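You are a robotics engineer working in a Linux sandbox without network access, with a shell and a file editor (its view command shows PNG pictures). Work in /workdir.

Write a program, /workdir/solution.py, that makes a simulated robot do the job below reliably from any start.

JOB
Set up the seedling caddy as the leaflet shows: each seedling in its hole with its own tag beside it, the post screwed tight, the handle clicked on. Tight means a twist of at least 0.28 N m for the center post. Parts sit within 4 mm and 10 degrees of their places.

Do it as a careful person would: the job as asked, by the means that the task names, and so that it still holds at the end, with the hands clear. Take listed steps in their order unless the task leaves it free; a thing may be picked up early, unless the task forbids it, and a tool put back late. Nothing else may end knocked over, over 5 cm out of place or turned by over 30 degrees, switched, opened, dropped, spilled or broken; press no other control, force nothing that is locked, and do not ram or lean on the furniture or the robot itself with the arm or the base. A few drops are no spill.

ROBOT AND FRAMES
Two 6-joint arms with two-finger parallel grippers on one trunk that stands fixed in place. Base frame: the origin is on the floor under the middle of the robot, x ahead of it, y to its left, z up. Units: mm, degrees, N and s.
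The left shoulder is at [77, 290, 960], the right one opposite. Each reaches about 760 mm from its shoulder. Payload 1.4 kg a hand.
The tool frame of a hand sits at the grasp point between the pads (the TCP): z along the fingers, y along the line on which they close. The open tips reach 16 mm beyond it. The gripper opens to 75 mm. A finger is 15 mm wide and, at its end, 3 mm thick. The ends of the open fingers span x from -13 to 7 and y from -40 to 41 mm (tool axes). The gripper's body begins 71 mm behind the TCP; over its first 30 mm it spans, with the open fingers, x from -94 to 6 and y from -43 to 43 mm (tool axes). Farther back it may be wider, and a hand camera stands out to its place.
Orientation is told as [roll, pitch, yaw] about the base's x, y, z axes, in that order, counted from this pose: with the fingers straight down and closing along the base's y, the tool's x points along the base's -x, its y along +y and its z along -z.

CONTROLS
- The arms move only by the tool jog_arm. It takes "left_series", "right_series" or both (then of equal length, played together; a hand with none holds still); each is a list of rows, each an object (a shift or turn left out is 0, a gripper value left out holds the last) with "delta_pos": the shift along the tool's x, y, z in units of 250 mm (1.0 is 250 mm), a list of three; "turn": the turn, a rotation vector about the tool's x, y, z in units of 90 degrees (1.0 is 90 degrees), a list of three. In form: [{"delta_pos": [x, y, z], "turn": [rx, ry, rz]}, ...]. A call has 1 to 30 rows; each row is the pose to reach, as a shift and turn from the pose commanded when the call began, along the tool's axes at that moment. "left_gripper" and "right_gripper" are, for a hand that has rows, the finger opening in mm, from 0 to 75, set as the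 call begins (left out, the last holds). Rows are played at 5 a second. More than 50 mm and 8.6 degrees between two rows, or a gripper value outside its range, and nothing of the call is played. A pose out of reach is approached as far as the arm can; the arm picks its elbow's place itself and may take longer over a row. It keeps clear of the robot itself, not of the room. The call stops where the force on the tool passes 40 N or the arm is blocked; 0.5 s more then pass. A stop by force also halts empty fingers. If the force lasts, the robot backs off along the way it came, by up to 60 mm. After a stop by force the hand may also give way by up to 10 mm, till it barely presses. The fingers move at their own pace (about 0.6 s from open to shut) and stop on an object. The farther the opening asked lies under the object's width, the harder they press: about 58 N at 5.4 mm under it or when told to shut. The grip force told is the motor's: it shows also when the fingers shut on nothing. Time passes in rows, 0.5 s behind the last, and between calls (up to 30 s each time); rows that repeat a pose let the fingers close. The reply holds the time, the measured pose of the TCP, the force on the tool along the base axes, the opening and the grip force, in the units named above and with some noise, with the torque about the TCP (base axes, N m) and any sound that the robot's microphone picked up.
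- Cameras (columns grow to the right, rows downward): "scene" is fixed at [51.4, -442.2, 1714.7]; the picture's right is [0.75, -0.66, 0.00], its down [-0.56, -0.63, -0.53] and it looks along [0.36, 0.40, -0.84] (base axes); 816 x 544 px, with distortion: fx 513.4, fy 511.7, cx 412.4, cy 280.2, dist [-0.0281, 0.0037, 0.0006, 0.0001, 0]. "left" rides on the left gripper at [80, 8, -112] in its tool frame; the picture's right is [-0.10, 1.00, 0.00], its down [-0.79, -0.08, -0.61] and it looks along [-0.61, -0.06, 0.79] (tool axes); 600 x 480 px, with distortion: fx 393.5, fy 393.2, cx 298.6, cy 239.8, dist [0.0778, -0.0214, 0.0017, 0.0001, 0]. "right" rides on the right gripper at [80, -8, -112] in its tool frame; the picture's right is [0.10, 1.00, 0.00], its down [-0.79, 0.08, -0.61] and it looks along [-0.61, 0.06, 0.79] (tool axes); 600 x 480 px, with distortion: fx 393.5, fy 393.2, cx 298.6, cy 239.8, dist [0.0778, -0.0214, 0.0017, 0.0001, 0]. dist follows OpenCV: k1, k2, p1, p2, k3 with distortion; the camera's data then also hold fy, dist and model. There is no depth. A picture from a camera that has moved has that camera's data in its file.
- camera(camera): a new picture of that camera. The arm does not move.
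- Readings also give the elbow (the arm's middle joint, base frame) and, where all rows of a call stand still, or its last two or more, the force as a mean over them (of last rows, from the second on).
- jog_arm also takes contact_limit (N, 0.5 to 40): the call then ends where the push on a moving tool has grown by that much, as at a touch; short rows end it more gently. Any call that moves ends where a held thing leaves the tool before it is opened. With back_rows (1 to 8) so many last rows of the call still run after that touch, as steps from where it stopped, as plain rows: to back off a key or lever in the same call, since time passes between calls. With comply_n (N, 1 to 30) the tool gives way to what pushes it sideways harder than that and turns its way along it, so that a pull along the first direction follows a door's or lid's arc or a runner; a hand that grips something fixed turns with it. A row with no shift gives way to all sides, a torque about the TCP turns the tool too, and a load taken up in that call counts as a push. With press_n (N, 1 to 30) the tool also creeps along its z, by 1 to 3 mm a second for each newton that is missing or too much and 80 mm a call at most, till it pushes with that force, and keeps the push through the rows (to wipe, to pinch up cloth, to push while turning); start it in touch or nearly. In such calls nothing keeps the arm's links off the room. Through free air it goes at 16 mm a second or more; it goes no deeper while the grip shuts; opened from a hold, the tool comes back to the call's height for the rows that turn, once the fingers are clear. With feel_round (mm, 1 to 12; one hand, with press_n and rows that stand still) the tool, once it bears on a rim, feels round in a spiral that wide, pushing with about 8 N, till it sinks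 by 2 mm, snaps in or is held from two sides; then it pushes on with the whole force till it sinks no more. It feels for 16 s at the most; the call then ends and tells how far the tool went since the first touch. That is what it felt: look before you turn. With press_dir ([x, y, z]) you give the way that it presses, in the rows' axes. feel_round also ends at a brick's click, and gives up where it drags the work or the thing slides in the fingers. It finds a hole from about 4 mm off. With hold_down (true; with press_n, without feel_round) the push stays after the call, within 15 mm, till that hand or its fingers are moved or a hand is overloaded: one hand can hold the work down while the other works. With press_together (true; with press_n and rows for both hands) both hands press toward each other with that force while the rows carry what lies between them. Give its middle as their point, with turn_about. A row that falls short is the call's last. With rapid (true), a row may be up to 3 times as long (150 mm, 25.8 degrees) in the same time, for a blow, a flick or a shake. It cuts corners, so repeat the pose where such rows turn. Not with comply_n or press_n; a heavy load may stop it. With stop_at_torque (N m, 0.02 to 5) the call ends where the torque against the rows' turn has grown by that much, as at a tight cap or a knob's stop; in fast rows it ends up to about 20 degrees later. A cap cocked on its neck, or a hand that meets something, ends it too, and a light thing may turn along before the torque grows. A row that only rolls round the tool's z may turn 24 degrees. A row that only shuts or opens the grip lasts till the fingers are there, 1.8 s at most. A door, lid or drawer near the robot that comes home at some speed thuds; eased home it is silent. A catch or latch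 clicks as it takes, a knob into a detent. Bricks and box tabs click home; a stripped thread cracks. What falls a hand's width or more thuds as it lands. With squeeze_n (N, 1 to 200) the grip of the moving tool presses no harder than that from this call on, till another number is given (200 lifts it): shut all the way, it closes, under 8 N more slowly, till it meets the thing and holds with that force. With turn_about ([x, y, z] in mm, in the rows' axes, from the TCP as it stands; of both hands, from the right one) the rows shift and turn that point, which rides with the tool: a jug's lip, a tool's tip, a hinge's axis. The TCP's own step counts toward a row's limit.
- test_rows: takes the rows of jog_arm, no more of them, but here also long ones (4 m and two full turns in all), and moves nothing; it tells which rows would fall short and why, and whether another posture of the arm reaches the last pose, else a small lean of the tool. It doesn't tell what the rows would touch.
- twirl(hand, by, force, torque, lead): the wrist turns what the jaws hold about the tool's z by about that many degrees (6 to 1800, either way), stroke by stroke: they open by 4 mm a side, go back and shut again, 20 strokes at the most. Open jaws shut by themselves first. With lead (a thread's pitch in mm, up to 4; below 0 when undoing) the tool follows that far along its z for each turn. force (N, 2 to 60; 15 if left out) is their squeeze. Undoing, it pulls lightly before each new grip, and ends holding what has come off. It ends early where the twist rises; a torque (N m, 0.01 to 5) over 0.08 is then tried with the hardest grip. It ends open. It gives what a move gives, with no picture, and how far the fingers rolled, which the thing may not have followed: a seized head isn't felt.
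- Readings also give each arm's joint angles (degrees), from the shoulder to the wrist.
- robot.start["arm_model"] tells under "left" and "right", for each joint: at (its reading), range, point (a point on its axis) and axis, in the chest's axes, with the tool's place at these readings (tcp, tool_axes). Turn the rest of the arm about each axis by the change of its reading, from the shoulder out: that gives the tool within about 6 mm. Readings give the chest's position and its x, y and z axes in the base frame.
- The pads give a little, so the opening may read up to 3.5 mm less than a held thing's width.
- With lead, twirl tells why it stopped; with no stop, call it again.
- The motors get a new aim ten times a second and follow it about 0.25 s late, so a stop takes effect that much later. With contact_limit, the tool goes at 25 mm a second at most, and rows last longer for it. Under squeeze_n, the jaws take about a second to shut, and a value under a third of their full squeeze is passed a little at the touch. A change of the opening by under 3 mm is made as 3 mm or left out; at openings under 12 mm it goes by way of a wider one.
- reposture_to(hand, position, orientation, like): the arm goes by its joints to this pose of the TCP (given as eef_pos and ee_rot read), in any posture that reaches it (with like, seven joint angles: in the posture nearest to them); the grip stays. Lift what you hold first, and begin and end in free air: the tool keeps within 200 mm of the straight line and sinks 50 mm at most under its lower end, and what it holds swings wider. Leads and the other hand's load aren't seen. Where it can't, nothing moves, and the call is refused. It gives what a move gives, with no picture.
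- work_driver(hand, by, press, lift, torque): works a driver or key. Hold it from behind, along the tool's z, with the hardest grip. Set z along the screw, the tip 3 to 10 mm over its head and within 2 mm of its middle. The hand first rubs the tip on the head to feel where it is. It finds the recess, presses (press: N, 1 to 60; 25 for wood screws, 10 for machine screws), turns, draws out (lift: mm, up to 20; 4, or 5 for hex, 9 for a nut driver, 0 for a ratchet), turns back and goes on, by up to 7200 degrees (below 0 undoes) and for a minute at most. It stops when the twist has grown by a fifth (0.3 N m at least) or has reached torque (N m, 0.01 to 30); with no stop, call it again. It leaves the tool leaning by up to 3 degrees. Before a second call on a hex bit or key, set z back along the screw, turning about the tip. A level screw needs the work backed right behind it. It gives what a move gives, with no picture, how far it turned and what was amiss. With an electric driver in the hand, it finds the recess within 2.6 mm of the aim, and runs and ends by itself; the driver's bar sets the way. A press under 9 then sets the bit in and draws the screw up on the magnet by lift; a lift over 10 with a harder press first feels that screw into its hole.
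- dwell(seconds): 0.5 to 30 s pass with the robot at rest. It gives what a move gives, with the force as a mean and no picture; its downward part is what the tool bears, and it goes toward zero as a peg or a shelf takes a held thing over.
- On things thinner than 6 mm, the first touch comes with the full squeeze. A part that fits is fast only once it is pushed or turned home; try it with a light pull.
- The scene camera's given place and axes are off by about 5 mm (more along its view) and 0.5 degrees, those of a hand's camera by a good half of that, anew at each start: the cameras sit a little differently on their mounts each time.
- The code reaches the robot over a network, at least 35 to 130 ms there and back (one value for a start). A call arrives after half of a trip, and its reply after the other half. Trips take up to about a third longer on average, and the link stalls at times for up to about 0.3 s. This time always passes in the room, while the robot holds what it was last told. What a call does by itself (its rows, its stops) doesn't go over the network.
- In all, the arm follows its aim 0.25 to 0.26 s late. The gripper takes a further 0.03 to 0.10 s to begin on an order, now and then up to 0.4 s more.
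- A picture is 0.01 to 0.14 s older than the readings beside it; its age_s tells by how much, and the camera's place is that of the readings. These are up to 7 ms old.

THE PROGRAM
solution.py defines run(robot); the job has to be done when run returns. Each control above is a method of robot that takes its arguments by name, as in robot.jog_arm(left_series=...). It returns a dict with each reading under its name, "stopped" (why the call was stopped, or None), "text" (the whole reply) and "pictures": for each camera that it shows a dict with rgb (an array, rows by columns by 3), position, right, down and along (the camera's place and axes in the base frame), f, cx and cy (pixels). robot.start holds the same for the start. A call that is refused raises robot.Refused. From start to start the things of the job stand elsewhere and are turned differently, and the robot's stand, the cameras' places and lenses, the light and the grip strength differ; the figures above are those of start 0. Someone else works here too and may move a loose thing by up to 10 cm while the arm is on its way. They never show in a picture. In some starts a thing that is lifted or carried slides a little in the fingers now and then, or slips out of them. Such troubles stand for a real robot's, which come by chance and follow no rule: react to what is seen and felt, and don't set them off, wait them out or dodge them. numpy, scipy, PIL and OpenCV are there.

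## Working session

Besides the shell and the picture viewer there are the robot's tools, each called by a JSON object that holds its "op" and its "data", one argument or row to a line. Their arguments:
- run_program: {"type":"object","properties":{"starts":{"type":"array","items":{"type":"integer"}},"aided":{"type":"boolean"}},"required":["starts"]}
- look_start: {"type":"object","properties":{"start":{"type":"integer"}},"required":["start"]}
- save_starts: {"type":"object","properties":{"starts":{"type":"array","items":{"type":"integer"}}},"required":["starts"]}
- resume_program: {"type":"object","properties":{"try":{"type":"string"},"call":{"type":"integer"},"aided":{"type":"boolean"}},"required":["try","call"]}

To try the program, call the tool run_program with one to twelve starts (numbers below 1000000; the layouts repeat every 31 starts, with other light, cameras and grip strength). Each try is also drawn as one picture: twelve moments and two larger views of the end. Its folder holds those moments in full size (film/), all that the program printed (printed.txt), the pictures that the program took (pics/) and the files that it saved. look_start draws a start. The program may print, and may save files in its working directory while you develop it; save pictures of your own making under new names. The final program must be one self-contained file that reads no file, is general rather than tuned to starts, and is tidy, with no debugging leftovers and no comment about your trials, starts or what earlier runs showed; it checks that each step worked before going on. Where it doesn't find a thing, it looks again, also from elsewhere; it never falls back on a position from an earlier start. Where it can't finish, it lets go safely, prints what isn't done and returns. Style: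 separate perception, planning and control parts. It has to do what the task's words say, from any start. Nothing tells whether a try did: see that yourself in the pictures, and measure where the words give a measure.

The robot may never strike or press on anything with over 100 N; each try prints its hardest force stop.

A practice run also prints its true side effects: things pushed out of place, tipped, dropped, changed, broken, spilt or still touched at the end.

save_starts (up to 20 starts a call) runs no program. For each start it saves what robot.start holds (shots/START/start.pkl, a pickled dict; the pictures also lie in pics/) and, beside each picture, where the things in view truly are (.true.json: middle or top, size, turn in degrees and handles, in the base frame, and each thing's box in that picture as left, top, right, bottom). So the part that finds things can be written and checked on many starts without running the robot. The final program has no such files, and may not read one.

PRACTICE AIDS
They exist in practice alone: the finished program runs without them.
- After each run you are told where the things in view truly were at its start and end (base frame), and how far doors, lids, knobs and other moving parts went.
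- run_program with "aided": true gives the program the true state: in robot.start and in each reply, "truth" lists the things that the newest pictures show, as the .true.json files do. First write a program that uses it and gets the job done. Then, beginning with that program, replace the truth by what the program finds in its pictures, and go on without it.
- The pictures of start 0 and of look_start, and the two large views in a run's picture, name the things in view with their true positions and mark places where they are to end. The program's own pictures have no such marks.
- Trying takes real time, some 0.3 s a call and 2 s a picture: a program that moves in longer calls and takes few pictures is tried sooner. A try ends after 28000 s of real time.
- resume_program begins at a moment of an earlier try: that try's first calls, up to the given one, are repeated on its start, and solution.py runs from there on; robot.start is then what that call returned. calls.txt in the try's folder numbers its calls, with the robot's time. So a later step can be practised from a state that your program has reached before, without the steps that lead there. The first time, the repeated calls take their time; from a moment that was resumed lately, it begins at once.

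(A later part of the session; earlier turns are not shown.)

```bash
cd /workdir/dev; cat src/70_job*; cat dbg.py; cat e1.py
```

```text
# ---------------------------------------------------------------------------------------------------
# The job
# ---------------------------------------------------------------------------------------------------

class Job(Fitter):
    TRIES = 10
    FAR, NEAR = 522.0, 512.0
    SPOTS = {1: ((30, 320), (-140, 270)), -1: ((50, -260), (70, -420), (-130, -230), (-130, -320))}
    HAUNTS = {TAG: ((-130, -230), (-130, -320)), CUP: ((50, -260), (70, -420), (60, -540), (-50, -330)),
              PLATE: ((30, 320),), POST: ((-140, 270), (-60, 400)), HANDLE: ((-140, 270), (-200, 370), (-60, 450))}
    SLANTS = (Z - 0.7 * X, Z - 0.4 * X + 0.5 * Y, Z - 0.4 * X - 0.5 * Y, Z)

    def __init__(self, robot):
        super().__init__(robot)
        self.mishaps = (Trouble, robot.Refused)
        self.tours_in_vain = 0

    def survey(self):
        """Finds the tray, calibrates each arm on it, and looks over each arm's side of the bench."""
        for side in (1, -1):
            self.arm = self.arms[side]
            self.park()
        for x, y in ((480, 80), (480, -80), (480, 240), (400, 80), (600, 80)):
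            if not self.world.base:
                self.view(np.array([x, y, BOARD_TOP]), 430, [])
        if not self.world.base:
            raise Trouble("the tray is not in sight")
        for side in (-1, 1):
            self.use(side)
            earlier = []
            for distance in (380, 300, 340, 290):
                self.view(carry(self.world.caddy, 30 * Z), distance, earlier, [self.world.base])
            self.world.calibration.copy_landmark(TRAY, BENCH)
            for spot in self.SPOTS[side]:
                self.view(carry(self.world.bench, (*spot, 20)), 320, [], self.world.things, self.SLANTS[0])

    def unclear(self):
        return [thing for thing in self.world.things
                if not thing.held and (thing.doubted or thing.shape.kind_colours and not thing.kind)]

    def tour(self):
        """Spots and slants for a search: first where the missing things are mostly kept, then all over the bench."""
        if self.tours_in_vain >= 2:
            return
        for slant in self.SLANTS[1:]:
            for shape, spots in self.HAUNTS.items():
                yield from ((spot, slant) for spot in spots if self.world.lacks(shape))
        for slant in self.SLANTS[::3]:
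            for y in range(-540, 460, 165):
                yield from (((x, y), slant) for x in ((-160, 0, 130) if y % 2 else (130, 0, -160)))
        self.tours_in_vain += 1

    def take_stock(self):
        """Looks again till each thing is known: first where an unclear one was, then elsewhere."""
        world, eyes, tour = self.world, {}, self.tour()
        slants = collections.defaultdict(lambda: list(self.SLANTS))
        while self.unclear() or any(map(world.lacks, STOCK)):
            thing = next((thing for thing in self.unclear() if slants[thing]), None)
            if thing:
                distance = 230 if thing not in eyes and not thing.is_landmark else 330
                self.view(thing.middle, distance, eyes.setdefault(thing, []), [thing], slants[thing].pop(0))
                continue
            spot, slant = next(tour, (None, None))
            if spot is None:
                missing = [shape.name for shape in STOCK if world.lacks(shape)] or ["kind of a seedling or tag"]
                raise Trouble(f"the {missing[0]} is not to be seen")
            self.view(carry(world.bench, (*spot, 20)), 340, [], world.things, slant)

    def choose(self, berth):
        """The thing for a berth: one that is on the caddy already, or else of twins the left one for the left berth."""
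        world = self.world
        twins = [other for other in CUP_BERTHS + TAG_BERTHS if other.name == berth.name and other is not berth]
        things = [thing for thing in world.all(berth.shape) if thing.kind == berth.kind]
        for twin in twins:
            gaps = [twin.miss(world.caddy, thing.frame)[0] for thing in things]
            if min(gaps, default=NEVER) < 20:
                things.pop(np.argmin(gaps))
        if not things:
            for thing in world.all(berth.shape):
                thing.votes *= thing.settled
            raise Trouble(f"no {berth.name} is left")
        leftward = np.sign(sum(berth.poses[0, 1, 3] - twin.poses[0, 1, 3] for twin in twins))
        return max(things, key=lambda thing: (berth.miss(world.caddy, thing.frame)[0] < 20,
                                              world.over_caddy(thing.middle), leftward * thing.middle[1]))

    def fill(self, berth):
        """Carries the right thing, by stopovers if need be, till it is seen in the berth."""
        if self.held and (self.plan is None or berth is PLATE_BERTH):
            self.lay_aside()
        elif self.held:
            self.replan(berth)
        for _ in range(6):
            self.take_stock()
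            if not self.held:
                thing = self.choose(berth)
                thing.settled = berth.holds(self.world.caddy, thing)
                if thing.settled:
                    return thing
                if berth is PLATE_BERTH and not self.world.over_caddy(thing.middle):
                    self.preview(thing, berth)
                self.take(thing, berth)
            self.set_down(berth)
        raise Trouble(f"the {berth.name} does not sit in its place")

    def lay_plate(self):
        self.fill(PLATE_BERTH)
        self.world.cover()

    def draw_near(self):
        """Slides a far caddy nearer, so that the hand gets to the far sockets without touching the plants."""
        for _ in range(2):
            self.take_stock()
            place = self.world.caddy[:3, 3]
            shift = self.planner.free_shift(np.array([self.NEAR - place[0], self.world.bench[1, 3] - place[1], 0]))
            if place[0] > self.FAR and length(shift) > 5:
                self.drag(self.world.base, shift, 0)

    def fit_post(self):
        self.take_stock()
        if not self.world.one(POST).settled:
            self.fill(POST_LOOSE)
        post = self.world.one(POST)
        self.screw(post)
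        if not POST_BERTH.holds(self.world.caddy, post):
            raise Trouble("the post is not down on the plate")

    def put_back(self):
        """Slides the caddy back toward where it stood."""
        for _ in range(2):
            self.take_stock()
            shift = self.planner.free_shift((self.world.bench - self.world.caddy)[:3, 3] * (1, 1, 0))
            if length(shift) > 25:
                self.drag(self.world.one(POST), shift, 8)

    def fit_handle(self):
        self.press(self.fill(HANDLE_LOOSE))
        if not self.clicked:
            raise Trouble("the handle has not clicked")

    def review(self):
        """Looks at the seedlings and tags afresh, and mends what is out of place."""
        world, earlier = self.world, []
        if self.held:
            self.lay_aside()
        for thing in world.all(CUP) + world.all(TAG):
            thing.doubted, thing.settled = True, False
        for slant in self.SLANTS[:3]:
            self.view(carry(world.caddy, 60 * Z), 300, earlier, world.things, slant)
        for berth in CUP_BERTHS + TAG_BERTHS:
            self.fill(berth)

    def inspect(self):
        self.review()
        for berth in (POST_BERTH, HANDLE_BERTH):
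            if not berth.holds(self.world.caddy, self.world.one(berth.shape)):
                raise Trouble(f"the {berth.name} does not sit in its place")

    def clear_hands(self, put_down):
        if self.held:
            put_down()
        self.park()

    def persist(self, step):
        """Tries a step again after each trouble. Returns whether it got done."""
        for attempt in range(self.TRIES):
            try:
                if attempt:
                    self.recover()
                step()
                return True
            except self.mishaps as trouble:
                print(f"Trouble: {trouble}")
        return False

    def steps(self):
        """The steps in the leaflet's order, each with its name."""
        return [("find the parts", self.survey), ("lay the plate on the tray", self.lay_plate),
                ("bring the caddy within reach", self.draw_near),
                *((f"set a {berth.name}", functools.partial(self.fill, berth)) for berth in CUP_BERTHS + TAG_BERTHS),
                ("check the seedlings and tags", self.review),
                ("screw the post tight", self.fit_post), ("put the caddy where it stood", self.put_back),
                ("click the handle on", self.fit_handle), ("check the caddy", self.inspect)]

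    def work(self):
        left = self.steps()
        while left and self.persist(left[0][1]):
            left.pop(0)
        if not any(self.persist(functools.partial(self.clear_hands, way)) for way in (self.lay_aside, self.hand_back)):
            left.append(("take the hand away", None))
        print("Not done: " + "; ".join(name for name, _ in left) if left else "The caddy is set up.")


def run(robot):
    Job(robot).work()


# ---- dev only ----
import pickle, time, io, base64, zlib, os
import builtins
def print(*a,**k):
    with open('log.txt','a') as f: builtins.print(*a,file=f)
np.set_printoptions(precision=2,suppress=True,linewidth=190)
SHAPES={s.name:s for s in (TRAY,PLATE,CUP,TAG,POST,HANDLE,BENCH,TRUNK)}
BERTHS=[PLATE_BERTH,*CUP_BERTHS,*TAG_BERTHS,POST_BERTH,HANDLE_BERTH,HANDLE_ANY_WAY,POST_LOOSE,HANDLE_LOOSE]
CLASSES={c.__name__:c for c in list(globals().values()) if isinstance(c,type) and c.__module__==__name__}
class DBG: robot=None;calls=0;truth=None;pics=0;t0=time.time();job=None;quiet=False;fits=[];log=[]
class Pk(pickle.Pickler):
    def persistent_id(s,o):
        if isinstance(o,Shape): return ('s',o.name)
        if o is DBG.robot: return ('r',)
        if DBG.robot is not None and o is DBG.robot.Refused: return ('f',)
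        if isinstance(o,type) and o.__name__ in CLASSES: return ('c',o.__name__)
        for i,b in enumerate(BERTHS):
            if o is b: return ('b',i)
class Up(pickle.Unpickler):
    def persistent_load(s,p): return (DBG.robot.Refused if DBG.robot else Trouble) if p[0]=='f' else SHAPES[p[1]] if p[0]=='s' else DBG.robot if p[0]=='r' else BERTHS[p[1]] if p[0]=='b' else CLASSES[p[1]]
def dumps(o):
    f=io.BytesIO();Pk(f).dump(o);return f.getvalue()
def mark(name,*extra):
    open('mark_%s.pkl'%name,'wb').write(dumps((DBG.calls,DBG.job,extra)));print('MARK',name,'call',DBG.calls)
def restore(robot,blob):
    DBG.robot=Spy(robot);DBG.calls,DBG.job,extra=Up(io.BytesIO(zlib.decompress(base64.b64decode(blob)))).load();return (DBG.job,*extra)
class Spy:
    def __init__(s,r): s.r=r;s.Refused=r.Refused;s.start={k:v for k,v in r.start.items() if k not in('pictures','truth')}
    def __getattr__(s,n):
        def f(**k):
            r=getattr(s.r,n)(**k);DBG.calls+=1;DBG.last=r
            if n=='camera': DBG.truth=r.get('truth');DBG.pic=r['pictures'][k['camera']];return r
            DBG.clock=r.get('clock')
            snd={k:v for k,v in r.items() if not k.startswith(('left','right','chest','clock','text','stopped','pictures','truth','stops'))}
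            if 'out of reach' in r.get('text',''): print('   ! SHORT',DBG.calls,[l for l in r['text'].split('\n') if 'out of reach' in l])
            if r.get('stopped') or snd: print('   !',DBG.calls,r.get('stopped'),snd)
            return {k:v for k,v in r.items() if k not in('pictures','truth')}
        return f
def true_err(w,t):
    T=DBG.truth or [];b=[x for x in T if 'board' in x['name']]
    if b: DBG.board=np.array(b[0]['centre'],float)
    c=[x for x in T if t.shape.name in x['name']]
    if not c or not hasattr(DBG,'board'): return ''
    m=carry(inverse(w.bench)@t.frame,{CUP:44*Z,PLATE:3.5*Z}.get(t.shape,t.shape.centre))
    o=np.array([DBG.board[0]+20,DBG.board[1],750]);x=min(c,key=lambda x:length(x['centre']-o-m))
    return 'true %s yaw %s tilt %s err %s'%(x['centre']-o,x.get('yaw'),x.get('tilt'),m-(x['centre']-o))
def tell(t,tag=''):
    w=DBG.job.world;f=inverse(w.bench)@t.frame
    print('  ',tag,t.name,'seen' if w.just_saw(t) else 'UNSEEN',f[:3,3],'yaw %.1f tilt %.1f'%(heading(f[:3,0]),t.tilt),true_err(w,t))
def overlay(w,v):
    im=np.clip(v.rgb,0,255).astype(np.uint8).copy();im=cv2.resize(im,None,fx=2,fy=2,interpolation=cv2.INTER_CUBIC)
    for t in w.things:
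        for u in v.pixels(edges_of(v,t.shape,t.frame,w.solids([t]))[0]): cv2.circle(im,tuple(np.round((u+.5)*2-.5).astype(int).tolist()),1,(0,255,255) if w.just_saw(t) else (255,0,0),-1)
    return im
_measure=Observer.measure
def measure(s,t,*a,**k):
    f=_measure(s,t,*a,**k);DBG.fits.append((t,f));return f
Observer.measure=measure
_observe=Observer.observe
def observe(s):
    w=s.world;DBG.fits=[];t0=time.time()
    if DBG.keep: open('obs_%03d.pkl'%(w.pictures+1),'wb').write(dumps((w,DBG.pic,s.stance,DBG.truth)))
    _observe(s)
    print(' pic %d c%d %s %.1fs'%(w.pictures,DBG.calls,'LR'[s.stance.side<0],time.time()-t0),len(w.things),''.join(t.shape.name[:2].title() for t in w.things if w.just_saw(t)),'|',' '.join('%s:%d/%d'%(t.shape.name[:2],f.agreed,f.seen) for t,f in DBG.fits if f.seen>12 and (f.quality<.7 or t.in_tool is not None or t.is_landmark)),'DOUBT '+','.join(t.name for t in w.things if t.doubted) if any(t.doubted for t in w.things) else '')
    cv2.imwrite('ov_%03d.jpg'%w.pictures,overlay(w,s.view)[:760,:,::-1],[1,85])
DBG.keep=True
Observer.observe=observe
def begin(robot):
    DBG.robot=Spy(robot);DBG.job=Job(DBG.robot);return DBG.job
def off(arm,tool,point=np.zeros(3)): return np.r_[carry(arm.tool,point)-carry(tool,point),change_between(tool,arm.tool)[3:]]

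def wrap(cls,name,after=None,before=None):
    f=getattr(cls,name)
    def g(s,*a,**k):
        if before: before(s,*a)
        r=f(s,*a,**k)
        if after: after(s,r,*a)
        return r
    setattr(cls,name,g)
def _plan(s,p,thing,berth):
    a=(thing.frame@p.grasp)[:3,2];b=(s.world.caddy@p.goal@p.grasp)[:3,2]
    print('PLAN t=%.0f'%DBG.clock,thing.name,'LR'[p.side<0],'cost %.1f tilt %.0f>%.0f az %.0f>%.0f'%(p.cost,angle_between(a,-Z),angle_between(b,-Z),heading(a),heading(b)),p.goal[:3,3],'' if p.berth is berth else 'STOPOVER');tell(thing,'before')
wrap(Worker,'approach',_plan)
wrap(Worker,'take',lambda s,r,t,b:(print('    width',s.arm.opening,s.arm.reading('finger_force'),change_between(inverse(s.plan.grasp),t.in_tool)),tell(t,'held')))
wrap(Worker,'set_down',lambda s,r,b:tell(DBG.carried,'after'),lambda s,b:setattr(DBG,'carried',s.held))
def go_on(j,first,last=99):
    w=j.world
    for i,(name,step) in list(enumerate(j.steps()))[first:last]:
        print('STEP',i,name,'t=%.0f'%getattr(DBG,'clock',0),'real %.0f'%(time.time()-DBG.t0))
        if not j.persist(step): print('FAILED',name);break
        if i==0:
            for t in w.things[1:]: tell(t)
        mark('s%d'%(i+1))
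    any(j.persist(functools.partial(j.clear_hands,way)) for way in (j.lay_aside,j.hand_back))
    if DBG.truth:
        for t in w.things[1:]: tell(t)
    print('END t=%.0f real %.0f'%(DBG.clock,time.time()-DBG.t0))
wrap(Worker,'drag',lambda s,r,t,shift,rise:(print('   dragged',shift),tell(s.world.base)))
def run(robot):
    j=begin(robot);go_on(j,0)
```

```bash
cd /workdir/dev; cat src/10_basics* src/20_shapes* src/30_kin*
```

```text
"""Sets up the seedling caddy: plate, seedlings, tags, center post, carry handle.

The file has five parts: the shapes of the things, the arms' kinematics, perception, planning and
control. The job at the end puts them together. Units are mm, degrees, N and s; poses are 4 x 4 matrices.
"""
import collections
import contextlib
import dataclasses
import functools
import itertools
from dataclasses import dataclass, field

import cv2
import numpy as np
from scipy.spatial import ConvexHull
from scipy.spatial.transform import Rotation

X, Y, Z = np.eye(3)


def rot(axis, degrees):
    """Rotation matrix about a unit axis; an array of angles gives a stack of matrices."""
    return turn(np.multiply.outer(degrees, axis))


def turn(vector):
    """Rotation matrix (or stack) for a rotation vector in degrees."""
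    vector = np.asarray(vector, float)
    flat = Rotation.from_rotvec(vector.reshape(-1, 3), degrees=True).as_matrix()
    return flat.reshape(vector.shape[:-1] + (3, 3))


def turn_of(matrix):
    """Rotation vector in degrees of a rotation matrix or pose."""
    flat = Rotation.from_matrix(matrix[..., :3, :3].reshape(-1, 3, 3)).as_rotvec(degrees=True)
    return flat.reshape(matrix.shape[:-2] + (3,))


def pose(place=(0, 0, 0), axes=np.eye(3)):
    place, axes = np.asarray(place, float), np.asarray(axes, float)
    out = np.zeros(np.broadcast_shapes(place.shape[:-1], axes.shape[:-2]) + (4, 4))
    out[..., :3, :3], out[..., :3, 3], out[..., 3, 3] = axes, place, 1
    return out


def inverse(frame):
    back = np.swapaxes(frame[..., :3, :3], -1, -2)
    return pose(-(back @ frame[..., :3, 3:])[..., 0], back)


def carry(frame, points):
    """Points (n x 3, or one) given in a frame, told in the frame's parent."""
    points = np.asarray(points, float)
    if points.ndim == 1:
        return frame[..., :3, :3] @ points + frame[..., :3, 3]
    return points @ np.swapaxes(frame[..., :3, :3], -1, -2) + frame[..., None, :3, 3]


def shifted(frame, shift):
    return pose(shift) @ frame


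def nudged(frame, change):
    """The frame shifted by change[:3] and turned about its own origin by change[3:], in parent axes."""
    change = np.asarray(change, float)
    return pose(frame[..., :3, 3] + change[..., :3], turn(change[..., 3:]) @ frame[..., :3, :3])


def change_between(start, end):
    """The inverse of nudged."""
    turned = end[..., :3, :3] @ np.swapaxes(start[..., :3, :3], -1, -2)
    return np.concatenate([end[..., :3, 3] - start[..., :3, 3], turn_of(turned)], -1)


def length(vectors):
    return np.linalg.norm(vectors, axis=-1)


def unit(vectors):
    return vectors / np.maximum(length(vectors), 1e-12)[..., None]


def angle_between(first, second):
    return np.degrees(np.arccos(np.clip(np.sum(unit(first) * unit(second), -1), -1, 1)))


def heading(vector):
    return np.degrees(np.arctan2(vector[..., 1], vector[..., 0]))


def wrapped(degrees, period=360):
    return (degrees + period / 2) % period - period / 2


def spread_of(shift, angle):
    """Covariance of a pose change from deviations in mm and degrees, one or three of each."""
    return np.diag(np.concatenate([np.broadcast_to(shift, 3), np.broadcast_to(angle, 3)]) ** 2.0)


class Trouble(Exception):
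    """A step could not be done."""


# ---------------------------------------------------------------------------------------------------
# Shapes: the things, the bench and the hand, each as convex solids in a frame of its own
# ---------------------------------------------------------------------------------------------------

BOARD_TOP, TABLE_TOP = 750.0, 740.0
TRAY_FLOOR, PLATE_SEAT, STUD_TIP = 4.0, 30.0, 59.5
HUB_TOP, SOCKET_TOP, HOLDER_TOP, HANDLE_TOP = 18.0, 12.0, 18.0, 37.0
POST_GRIP, POST_SHOULDER, POST_TOP = 82.0, 94.0, 106.0
FINGERTIP, HOLE_PITCH = 15.0, 80.0
KINDS = ("mustard", "collard", "kohlrabi")
# The leaflet's view from above: each hole's place on the plate and its seedling, far row first.
LEAFLET = {(43, 80): "mustard", (43, 0): "collard", (43, -80): "kohlrabi",
           (-43, 80): "collard", (-43, 0): "kohlrabi", (-43, -80): "mustard"}
SOCKETS = {(85 * np.sign(x), y): kind for (x, y), kind in LEAFLET.items()}
TAG_HOLDERS = [(x, y) for x in (-155, -105) for y in (-190, -275, -360)]
FINGERS_DOWN = np.diag([-1.0, 1.0, -1.0])
ASKEW = spread_of((8, 8, 4), 10)


def ring(radius, height, count=32):
    angles = (np.arange(count) + 0.5) * 2 * np.pi / count
    return np.column_stack([radius * np.cos(angles), radius * np.sin(angles), np.full(count, height)])


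def lathe(*profile, count=32):
    return np.vstack([ring(radius, height, count) for radius, height in profile])


def rounded(half_x, half_y, radius, height):
    """The corners of a rectangle with rounded corners, anticlockwise."""
    angles = np.radians(np.add.outer([0, 90, 180, 270], np.linspace(0, 90, 6)).ravel())
    centres = np.repeat([[1, 1], [-1, 1], [-1, -1], [1, -1]], 6, 0) * [half_x - radius, half_y - radius]
    return np.column_stack([centres + radius * np.column_stack([np.cos(angles), np.sin(angles)]),
                            np.full(24, height)])


def box(*spans):
    return np.array(list(itertools.product(*spans)), float)


class Solid:
    """A convex piece. With a colour, its outline is looked for in pictures; a soft one is a mere envelope."""

    def __init__(self, corners, colour=None, soft=False):
        self.corners, self.colour, self.soft = corners, colour, soft
        self.hull = ConvexHull(corners)
        self.planes = np.unique(self.hull.equations.round(4), axis=0)
        self.centre = (corners.min(0) + corners.max(0)) / 2
        self.radius = length(corners - self.centre).max()

    def blends_with(self, other):
        """Whether an outline is lost in front of another solid."""
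        return other.colour == self.colour or other.colour == "leaf" and self.colour in ("tag", "green")

    def surface(self, spacing):
        """Evenly strewn points of the surface, each followed by its normal."""
        triangles = self.corners[self.hull.simplices]
        areas = length(np.cross(triangles[:, 1] - triangles[:, 0], triangles[:, 2] - triangles[:, 0])) / 2
        count = max(8, int(areas.sum() / spacing ** 2))
        chosen = np.searchsorted(np.cumsum(areas), (np.arange(count) + 0.5) * areas.sum() / count)
        shares = np.random.default_rng(0).dirichlet(np.ones(3), count)
        return np.hstack([np.einsum("nk,nkd->nd", shares, triangles[chosen]), self.hull.equations[chosen, :3]])

    def skin(self, spacing):
        """Points on the edges and faces, for clearance tests."""
        ends = self.corners[self.hull.simplices[:, [[0, 1], [1, 2], [2, 0]]]].reshape(-1, 2, 3)
        lines = [np.linspace(a, b, int(length(b - a) / spacing) + 2) for a, b in ends]
        points = np.vstack([self.corners, *lines, self.surface(spacing)[:, :3]])
        first = np.unique(np.floor(points / spacing), axis=0, return_index=True)[1]
        return points[np.sort(first)]


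def padded(points, margin):
    return Solid((np.asarray(points)[:, None] + box(*[(-margin, margin)] * 3)).reshape(-1, 3))


def crease(loop, spacing, hole=False, facing=0, at=(0, 0)):
    """Samples on the edge of a level face: point, way out of the face, and when they count.

    With facing 1 they count only where the way out leads toward the camera, with -1 only elsewhere.
    """
    steps = np.roll(loop, -1, 0) - loop
    marks = np.concatenate([[0], np.cumsum(length(steps))])
    along = np.arange(spacing / 2, marks[-1], spacing)
    index = np.searchsorted(marks, along) - 1
    points = loop[index] + unit(steps[index]) * (along - marks[index])[:, None] + (*at, 0)
    return np.column_stack([points, np.cross(unit(steps[index]), -Z if hole else Z), np.full(len(points), facing)])


@dataclass
class Patch:
    """Points with normals at which a colour should show (sign 1) or should not (sign -1)."""
    colour: str
    spots: np.ndarray
    weight: float = 1.0
    sign: int = 1
    rimmed: bool = False


def level(points):
    return np.hstack([points, np.tile(Z, (len(points), 1))])


def painted(solids, spacing):
    return Patch(solids[0].colour, np.vstack([solid.surface(spacing) for solid in solids]), rimmed=True)


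@dataclass
class Rest:
    """A way to lie on a level support, how the thing looks then, a point by which a search begins, and the leeway."""
    tilt: float
    patches: list
    key: tuple
    key_colour: str
    spread: np.ndarray
    steady: bool = True


def hand_axes(azimuth, tilt, roll=0.0):
    """Fingers down, then leaned so that they point toward the azimuth with the camera low."""
    return rot(Z, azimuth) @ rot(Y, -np.asarray(tilt, float)) @ rot(X, roll) @ FINGERS_DOWN


def grips(axes, centre, depth):
    """Tool poses whose fingertips reach so far past a point between the pads."""
    return pose(centre - axes[..., 2] * (FINGERTIP - depth), axes).reshape(-1, 4, 4)


def grid(*ranges):
    return [values.ravel() for values in np.meshgrid(*ranges, indexing="ij")]


@dataclass(eq=False)
class Shape:
    name: str
    solids: list
    rests: list = field(default_factory=list)
    creases: dict = field(default_factory=dict)
    period: float = 180.0
    grasps: np.ndarray = None
    spare_grasps: tuple = ()
    width: float = 0.0
    gap: float = 8.0
    squeeze: float = 200.0
    yields: bool = False
    leeway: float = 1.2
    astray: tuple = (np.inf, np.inf)
    pecks_per_look: int = 3
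    needs_spotter: bool = False
    thin: bool = False
    snug: bool = False
    roll: float = 0.0
    lean: float = 7.0
    kind_colours: tuple = ()
    kind_spots: np.ndarray = None

    def __post_init__(self):
        self.corners = np.vstack([solid.corners for solid in self.solids if not solid.soft])
        self.centre = (self.corners.min(0) + self.corners.max(0)) / 2
        self.radius = length(self.corners - self.centre).max()

    @property
    def opening(self):
        return self.width + 2 * self.gap

    def skin(self):
        return np.vstack([solid.skin(min(12.0, self.radius / 7)) for solid in self.solids])

    def resting(self, tilt, yaws):
        """Poses on the plane z = 0 with the middle over the origin."""
        axes = rot(Z, yaws) @ rot(Y, -tilt)
        lowest = (self.corners @ rot(Y, -tilt)[2]).min()
        return pose(-(axes @ self.centre) * (1, 1, 0) - lowest * Z, axes)


def tray_shape():
    """Origin: on the board, under the stud."""
    pan = Solid(np.vstack([rounded(97, 121, 12, 0), rounded(97.6, 121.5, 12, 25.1)]))
    stud = Solid(lathe((3.8, 25.4), (3.8, STUD_TIP - 1), (3.2, STUD_TIP), count=16), "steel")
    patches = [Patch("green", level(crease(rounded(83, 107, 12, 20), 25)[:, :3])),
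               Patch("green", level(crease(rounded(116, 140, 12, 20), 25)[:, :3]), sign=-1)]
    rest = Rest(0, patches, (0, 0, 20), "green", spread_of((40, 40, 0.3), (0.05, 0.05, 8)))
    creases = {"green": crease(rounded(97.85, 121.75, 12, 25.1), 4, facing=-1),
               "rim": crease(rounded(97.4, 121.3, 12, 25.1), 4, facing=1)}
    return Shape("tray", [pan, stud], [rest], creases)


def plate_shape():
    """Origin: the middle of the top face."""
    outline = rounded(98, 122, 12.3, 0)
    solids = [Solid(np.vstack([outline, outline - 4 * Z])), Solid(lathe((12.1, 0), (12.1, HUB_TOP), count=16)),
              Solid(box((-93, 93), (-117, 117), (-11, -4)), soft=True)]
    solids += [Solid(box((-4.6, 4.6), (-9.2, 9.2), (0, SOCKET_TOP)) + (*at, 0)) for at in SOCKETS]
    creases = [crease(outline, 5), crease(ring(12.1, HUB_TOP), 3, facing=1)]
    creases += [crease(ring(22.55, 0, 64), 4, hole=True, at=at) for at in LEAFLET]
    creases += [crease(rounded(2.05, 6.55, 0.1, SOCKET_TOP), 2.5, hole=True, at=at) for at in SOCKETS]
    around = np.vstack([ring(31, 0, 10) + (*at, 0) for at in LEAFLET])
    within = np.vstack([ring(15, -2, 7) + (*at, 0) for at in LEAFLET])
    patches = [Patch("pale", level(around)), Patch("pale", level(within), sign=-1),
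               Patch("pale", level(crease(rounded(91, 115, 12, 0), 35)[:, :3]), 0.4),
               Patch("pale", level(crease(rounded(106, 130, 12, -4), 35)[:, :3]), 0.4, sign=-1)]
    azimuths, tilts = grid(np.arange(0, 360, 10), np.arange(-10, 46, 5))
    heights = 4 + 7 * np.abs(np.sin(np.radians(tilts))) + 7 * np.cos(np.radians(tilts))
    grasps = grips(hand_axes(azimuths, tilts), np.outer(heights, Z), 7)
    rest = Rest(0, patches, (0, 0, 0), "any", spread_of((20, 20, 3), (3, 3, 8)))
    plate = Shape("plate", solids, [rest], {"pale": np.vstack(creases)}, grasps=grasps, width=24.2)
    plate.corners = np.vstack([plate.corners, solids[2].corners])
    return plate


def cup_shape():
    """Origin: the middle of the bottom."""
    body, lip = Solid(lathe((16.9, 0), (23.9, 44)), "pale"), Solid(lathe((25.5, 44), (25.5, 47)), "pale")
    plant = Solid(lathe((4, 47), (22, 72), (18, 88), count=10), "leaf", soft=True)
    creases = [crease(ring(22.9, 47, 64), 2.5, hole=True), crease(ring(25.75, 47, 64), 4, facing=1)]
    leaves = np.vstack([ring(1, 56, 2), ring(4, 66, 4), ring(10, 74, 6), ring(12, 81, 6)])
    foliage = Patch("leaf", np.hstack([leaves, 0 * leaves]), 0.5)
    soil = Patch("soil", level(np.vstack([ring(18, 45, 12), ring(10, 45, 6)])))
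    standing = [soil, foliage, Patch("soil", level(np.vstack([ring(25, 47, 14), ring(29, 44, 14)])), sign=-1),
                Patch("pale", level(ring(24, 47, 16)), 0.5)]
    lying = [painted([body], 8), foliage, Patch("leaf", body.surface(14), 0.3, sign=-1)]
    rests = [Rest(0, standing, (0, 0, 45), "soil", spread_of((8, 8, 0.5), 0.7)), Rest(80, lying, (0, 0, 74), "leaf", ASKEW)]
    grasps = grips(hand_axes(*grid(np.arange(0, 360, 15), np.arange(-10, 121, 5))), 44 * Z, 9)
    return Shape("seedling", [body, lip, plant], rests, {"pale": np.vstack(creases)}, period=0, grasps=grasps, width=50.4, gap=6.0,
                 squeeze=5.0, yields=True, leeway=3.0, pecks_per_look=1, kind_colours=("lime", "sage", "purple"), kind_spots=leaves)


def tag_shape():
    """Origin: the end of the stem; the face looks along x."""
    outline = rounded(19, 11, 4, 0)[:, [2, 0, 1]] + 45 * Z
    head = Solid(np.vstack([outline - 1.5 * X, outline + 1.5 * X]), "tag")
    stem = Solid(np.vstack([box((-1.5, 1.5), (-3, 3), (0,)), box((-1.5, 1.5), (-6, 6), (7, 35))]), "tag")
    rests = [Rest(tilt, [painted([head, stem], 3.5)], (0, 0, 45), "tag", spread_of((8, 8, 1), (2.5, 2.5, 8)), False) for tilt in (0, 90)]
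    grasps = grips(hand_axes(*grid([0, 180], np.arange(-30, 126, 5))), 47 * Z, 9)
    # A tag that lies flat is pinched with the corner of the fingertips that touches the support.
    axes = hand_axes(*grid([0, 180], np.r_[-130:-44:5, 45:131:5]))
    below = np.sign(axes[:, 0, 2:])
    shallow = grips(axes, 47 * Z + 2.5 * below * X - 6.5 * np.tanh(6 * below * axes[:, 0, :1]) * axes[:, :, 0], 0)
    return Shape("tag", [head, stem], rests, grasps=grasps, spare_grasps=(shallow,), width=38.0, gap=6.0, squeeze=25.0, thin=True, needs_spotter=True, astray=(3.3, 6), lean=13.0,
                 kind_colours=("yellow", "blue", "purple"), kind_spots=box((0,), (-15, -8, 0, 8, 15), (37, 53)))


def post_shape():
    """Origin: the mouth of the threaded bore."""
    shaft = Solid(lathe((9, 0), (9, 72)), "green")
    head = Solid(lathe((9, 70), (13.2, 74), (13.2, POST_SHOULDER)), "green")
    spigot = Solid(lathe((6, POST_SHOULDER), (6, POST_TOP - 1.2), (4.8, POST_TOP)), "green")
    solids = [shaft, head, spigot]
    rests = [Rest(tilt, [painted(solids, 6)], (0, 0, 50), "green", ASKEW, tilt > 0) for tilt in (87, 0)]
    axes = hand_axes(*grid(np.arange(0, 360, 15), np.arange(-115, 116, 5)))
    grasps, *spares = (grips(axes, (POST_GRIP + along) * Z, 6) for along in (0, -7, 7))
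    return Shape("post", solids, rests, period=0, grasps=grasps, spare_grasps=spares, width=25.5, needs_spotter=True, astray=(7, 7))


def handle_shape():
    """Origin: the mouth of the socket; the bar runs along y."""
    bar = Solid(lathe((6.5, -40), (9, -37), (9, 37), (6.5, 40))[:, [0, 2, 1]] + 28 * Z, "red")
    socket = Solid(lathe((12, 0), (12, 16), (9, 26)), "red")
    rests = [Rest(tilt, [painted([bar, socket], 5)], (0, 0, 28), "red", ASKEW, tilt > 0) for tilt in (104, 0)]
    ends, rounds, leans = grid([90, -90], np.arange(-130, 131, 5), [-20, -10, 0, 10, 20, 30])
    axes = rot(Y, rounds) @ hand_axes(ends, leans)
    grasps, *spares = (grips(axes, np.outer(along * np.sign(ends), Y) + 28 * Z, 3) for along in (24, 32))
    return Shape("handle", [bar, socket], rests, grasps=grasps, spare_grasps=spares, width=18.0, gap=6.0, needs_spotter=True, astray=(9, 9), snug=True, roll=10.0)


def bench_shape():
    """The board with its tag holders and peg, the table, and room for what else stands there. Origin: the tray's."""
    board = box((-195, 155), (-430, 430), (TABLE_TOP - BOARD_TOP, 0))
    table = box((-400, 600), (-1200, 900), (-200, TABLE_TOP - BOARD_TOP))
    peg = lathe((4, 0), (4, 13), count=8) + (-145, 210, 0)
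    holders = [box((-5, 5), (-9.5, 9.5), (0, HOLDER_TOP)) + (*at, 0) for at in TAG_HOLDERS]
    leaflet = np.vstack([box((180, 500), (-350, 185), (-10,)), box((285, 500), (-350, 185), (265,))])
    neighbours = box((20, 600), (-1200, -660), (-10, 220))
    return Shape("bench", [Solid(corners) for corners in (board, table, peg, *holders, leaflet, neighbours)])


TRAY, PLATE, CUP, TAG, POST, HANDLE = (tray_shape(), plate_shape(), cup_shape(), tag_shape(), post_shape(),
                                       handle_shape())
BENCH = bench_shape()
LEAFLET_FACE = np.array([(x, y, z) for x, z in ((190, -10), (295, 260)) for y in (-345, 180)], float)
TRUNK = Shape("trunk", [Solid(box((-200, 170), (-440, 440), (745, 860))),
                        *(Solid(lathe((70, 845), (70, 1000), count=12) + (60, y, 0)) for y in (-300, 300))])

# One finger in the tool's frame, with y counted from its pad.
FINGER_EDGE = np.array([(6.7, 24.8, -55.2), (6.4, 7.3, -12.7), (6.3, 2.65, 13.9), (6.3, 0, 14.9), (-7, 0, 14.6),
                        (-35.8, 0, -25.1)])
FINGER = [Solid(np.vstack([box((-7, 6.4), (0, 2.7), (FINGERTIP,)), box((-27, 6.4), (0, 7.3), (-12.7,))])),
          Solid(np.vstack([box((-27, 6.4), (0, 7.3), (-12.7,)), box((-60, 6.7), (0, 24.8), (-55.2, -71))])),
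          Solid(np.vstack([box((-48, 6.7), (0, 19), (-42,)), box((-94, 6.7), (0, 24.8), (-56, -71))]))]
PALM = [Solid(box((-94, 6), (-43, 43), (-101, -71))), Solid(lathe((40, -200), (40, -101), count=12) - 44 * X),
        Solid(box((0, 70), (-10, 10), (-135, -108)))]
CAMERA_SKIN = np.vstack([ring(21 * np.cos(rise), 21 * np.sin(rise), 9) for rise in np.radians([-70, -35, 0, 35, 70])])
FINGER_SKIN = np.vstack([FINGER[0].corners, FINGER[0].skin(5), FINGER[1].skin(9), FINGER[2].skin(11)])
PALM_SKIN = np.vstack([np.vstack([solid.corners, solid.skin(16)]) for solid in PALM])


def camera_mount(side):
    return pose((80, 8 * side, -111.5), rot(Z, 5.6 * side) @ rot(Y, -37.73) @ rot(Z, 90))


def on_both_fingers(points, opening):
    outer = points + opening / 2 * Y
    return np.stack([outer, outer * (1, -1, 1)])


def hand_skin(side, opening):
    return np.vstack([*on_both_fingers(FINGER_SKIN, opening), PALM_SKIN, CAMERA_SKIN + camera_mount(side)[:3, 3]])


# ---------------------------------------------------------------------------------------------------
# Kinematics: six joints an arm; side is 1 for the left arm and -1 for the right
# ---------------------------------------------------------------------------------------------------

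SIDES = {"left": 1, "right": -1}
LOWEST = np.array([-148, -88, 26, -88, 2, -118.0])
HIGHEST = np.array([173, 118, 175, 88, 178, 118.0])
UPPER_ARM, FOREARM, WRIST_DROP = 264.0, np.array([245.0, 0, 60.0]), 74.0
WRIST_TO_TOOL = np.array([-44, 0, -166.3])


def shoulder(side):
    return np.array([60.0, 300.0 * side, 960.0])


def links(side, joints):
    """The frames of the six links and of the tool."""
    q = np.moveaxis(np.asarray(joints, float), -1, 0)
    steps = [pose(shoulder(side), rot(Z, -side * q[0])), pose(20 * X, rot(Y, q[1])),
             pose(UPPER_ARM * Z, rot(Y, q[2] - 90)), pose(FOREARM, rot(Y, q[3] - 90)),
             pose(-WRIST_DROP * Z, rot(X, side * (q[4] - 90))), pose(axes=rot(Z, side * q[5])),
             pose(WRIST_TO_TOOL, FINGERS_DOWN)]
    return list(itertools.accumulate(steps, np.matmul))


def tool_at(side, joints):
    return links(side, joints)[-1]


def arm_solids(side, joints, tool, opening):
    """Envelopes of an arm's limbs and hand, each with its pose."""
    fingers = [padded(corners, 1.5) for solid in FINGER for corners in on_both_fingers(solid.corners, opening)]
    hand = [*fingers, *PALM, Solid(CAMERA_SKIN + camera_mount(side)[:3, 3])]
    limbs = [padded([0 * Z, end], 50) for end in (UPPER_ARM * Z, FOREARM, -WRIST_DROP * Z)]
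    return [(solid, tool) for solid in hand] + list(zip(limbs, links(side, joints)[1:]))


def joints_for(side, frames):
    """Joint angles for tool poses. A pose out of reach gives a straight elbow, which is out of range."""
    wrist = carry(frames, WRIST_TO_TOOL) - shoulder(side)
    swing = heading(wrist)
    local = rot(Z, -swing) @ frames[..., :3, :3] @ FINGERS_DOWN
    pitch = np.arctan2(local[..., 0, 2], local[..., 2, 2])
    sway = np.degrees(np.arcsin(np.clip(-local[..., 1, 2], -1, 1)))
    roll = np.degrees(np.arctan2(local[..., 1, 0], local[..., 1, 1]))
    out = length(wrist[..., :2]) - 20 + WRIST_DROP * np.sin(pitch)
    up = wrist[..., 2] + WRIST_DROP * np.cos(pitch)
    span, fore = np.maximum(np.hypot(out, up), 1), length(FOREARM)
    bend = np.arccos(np.clip((span ** 2 - UPPER_ARM ** 2 - fore ** 2) / (2 * UPPER_ARM * fore), -1, 1))
    lift = np.degrees(np.arctan2(out, up) - np.arctan2(fore * np.sin(bend), UPPER_ARM + fore * np.cos(bend)))
    elbow = np.degrees(bend + np.arctan2(FOREARM[2], FOREARM[0]))
    return np.stack([-side * swing, lift, elbow, np.degrees(pitch) + 180 - lift - elbow, 90 + side * sway,
                     side * roll], -1)


def span_of(elbow):
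    """The distance from the shoulder to the forearm's end."""
    return length(UPPER_ARM * Z + rot(Y, elbow - 90) @ FOREARM)


def room_left(joints):
    """Degrees to the nearest end of a joint's range, or mm to the stretched arm if that is less."""
    in_range = np.minimum(joints - LOWEST, HIGHEST - joints).min(-1)
    return np.minimum(in_range, span_of(LOWEST[2]) - span_of(joints[..., 2]))


def joint_axes(side, joints):
    """Each joint's axis and a point on it."""
    frames = np.stack(links(side, joints)[:6], -3)
    local = np.array([-side * Z, Y, Y, Y, side * X, side * Z])
    return np.einsum("...jab,jb->...ja", frames[..., :3, :3], local), frames[..., :3, 3]


def joint_torques(side, joints, point, force, torque=np.zeros(3)):
    """The joint torques (N m) that amount to a force at a point and a torque."""
    axes, pivots = joint_axes(side, joints)
    return np.sum(axes * (np.cross(np.asarray(point)[..., None, :] - pivots, force) / 1000 + torque), -1)
```

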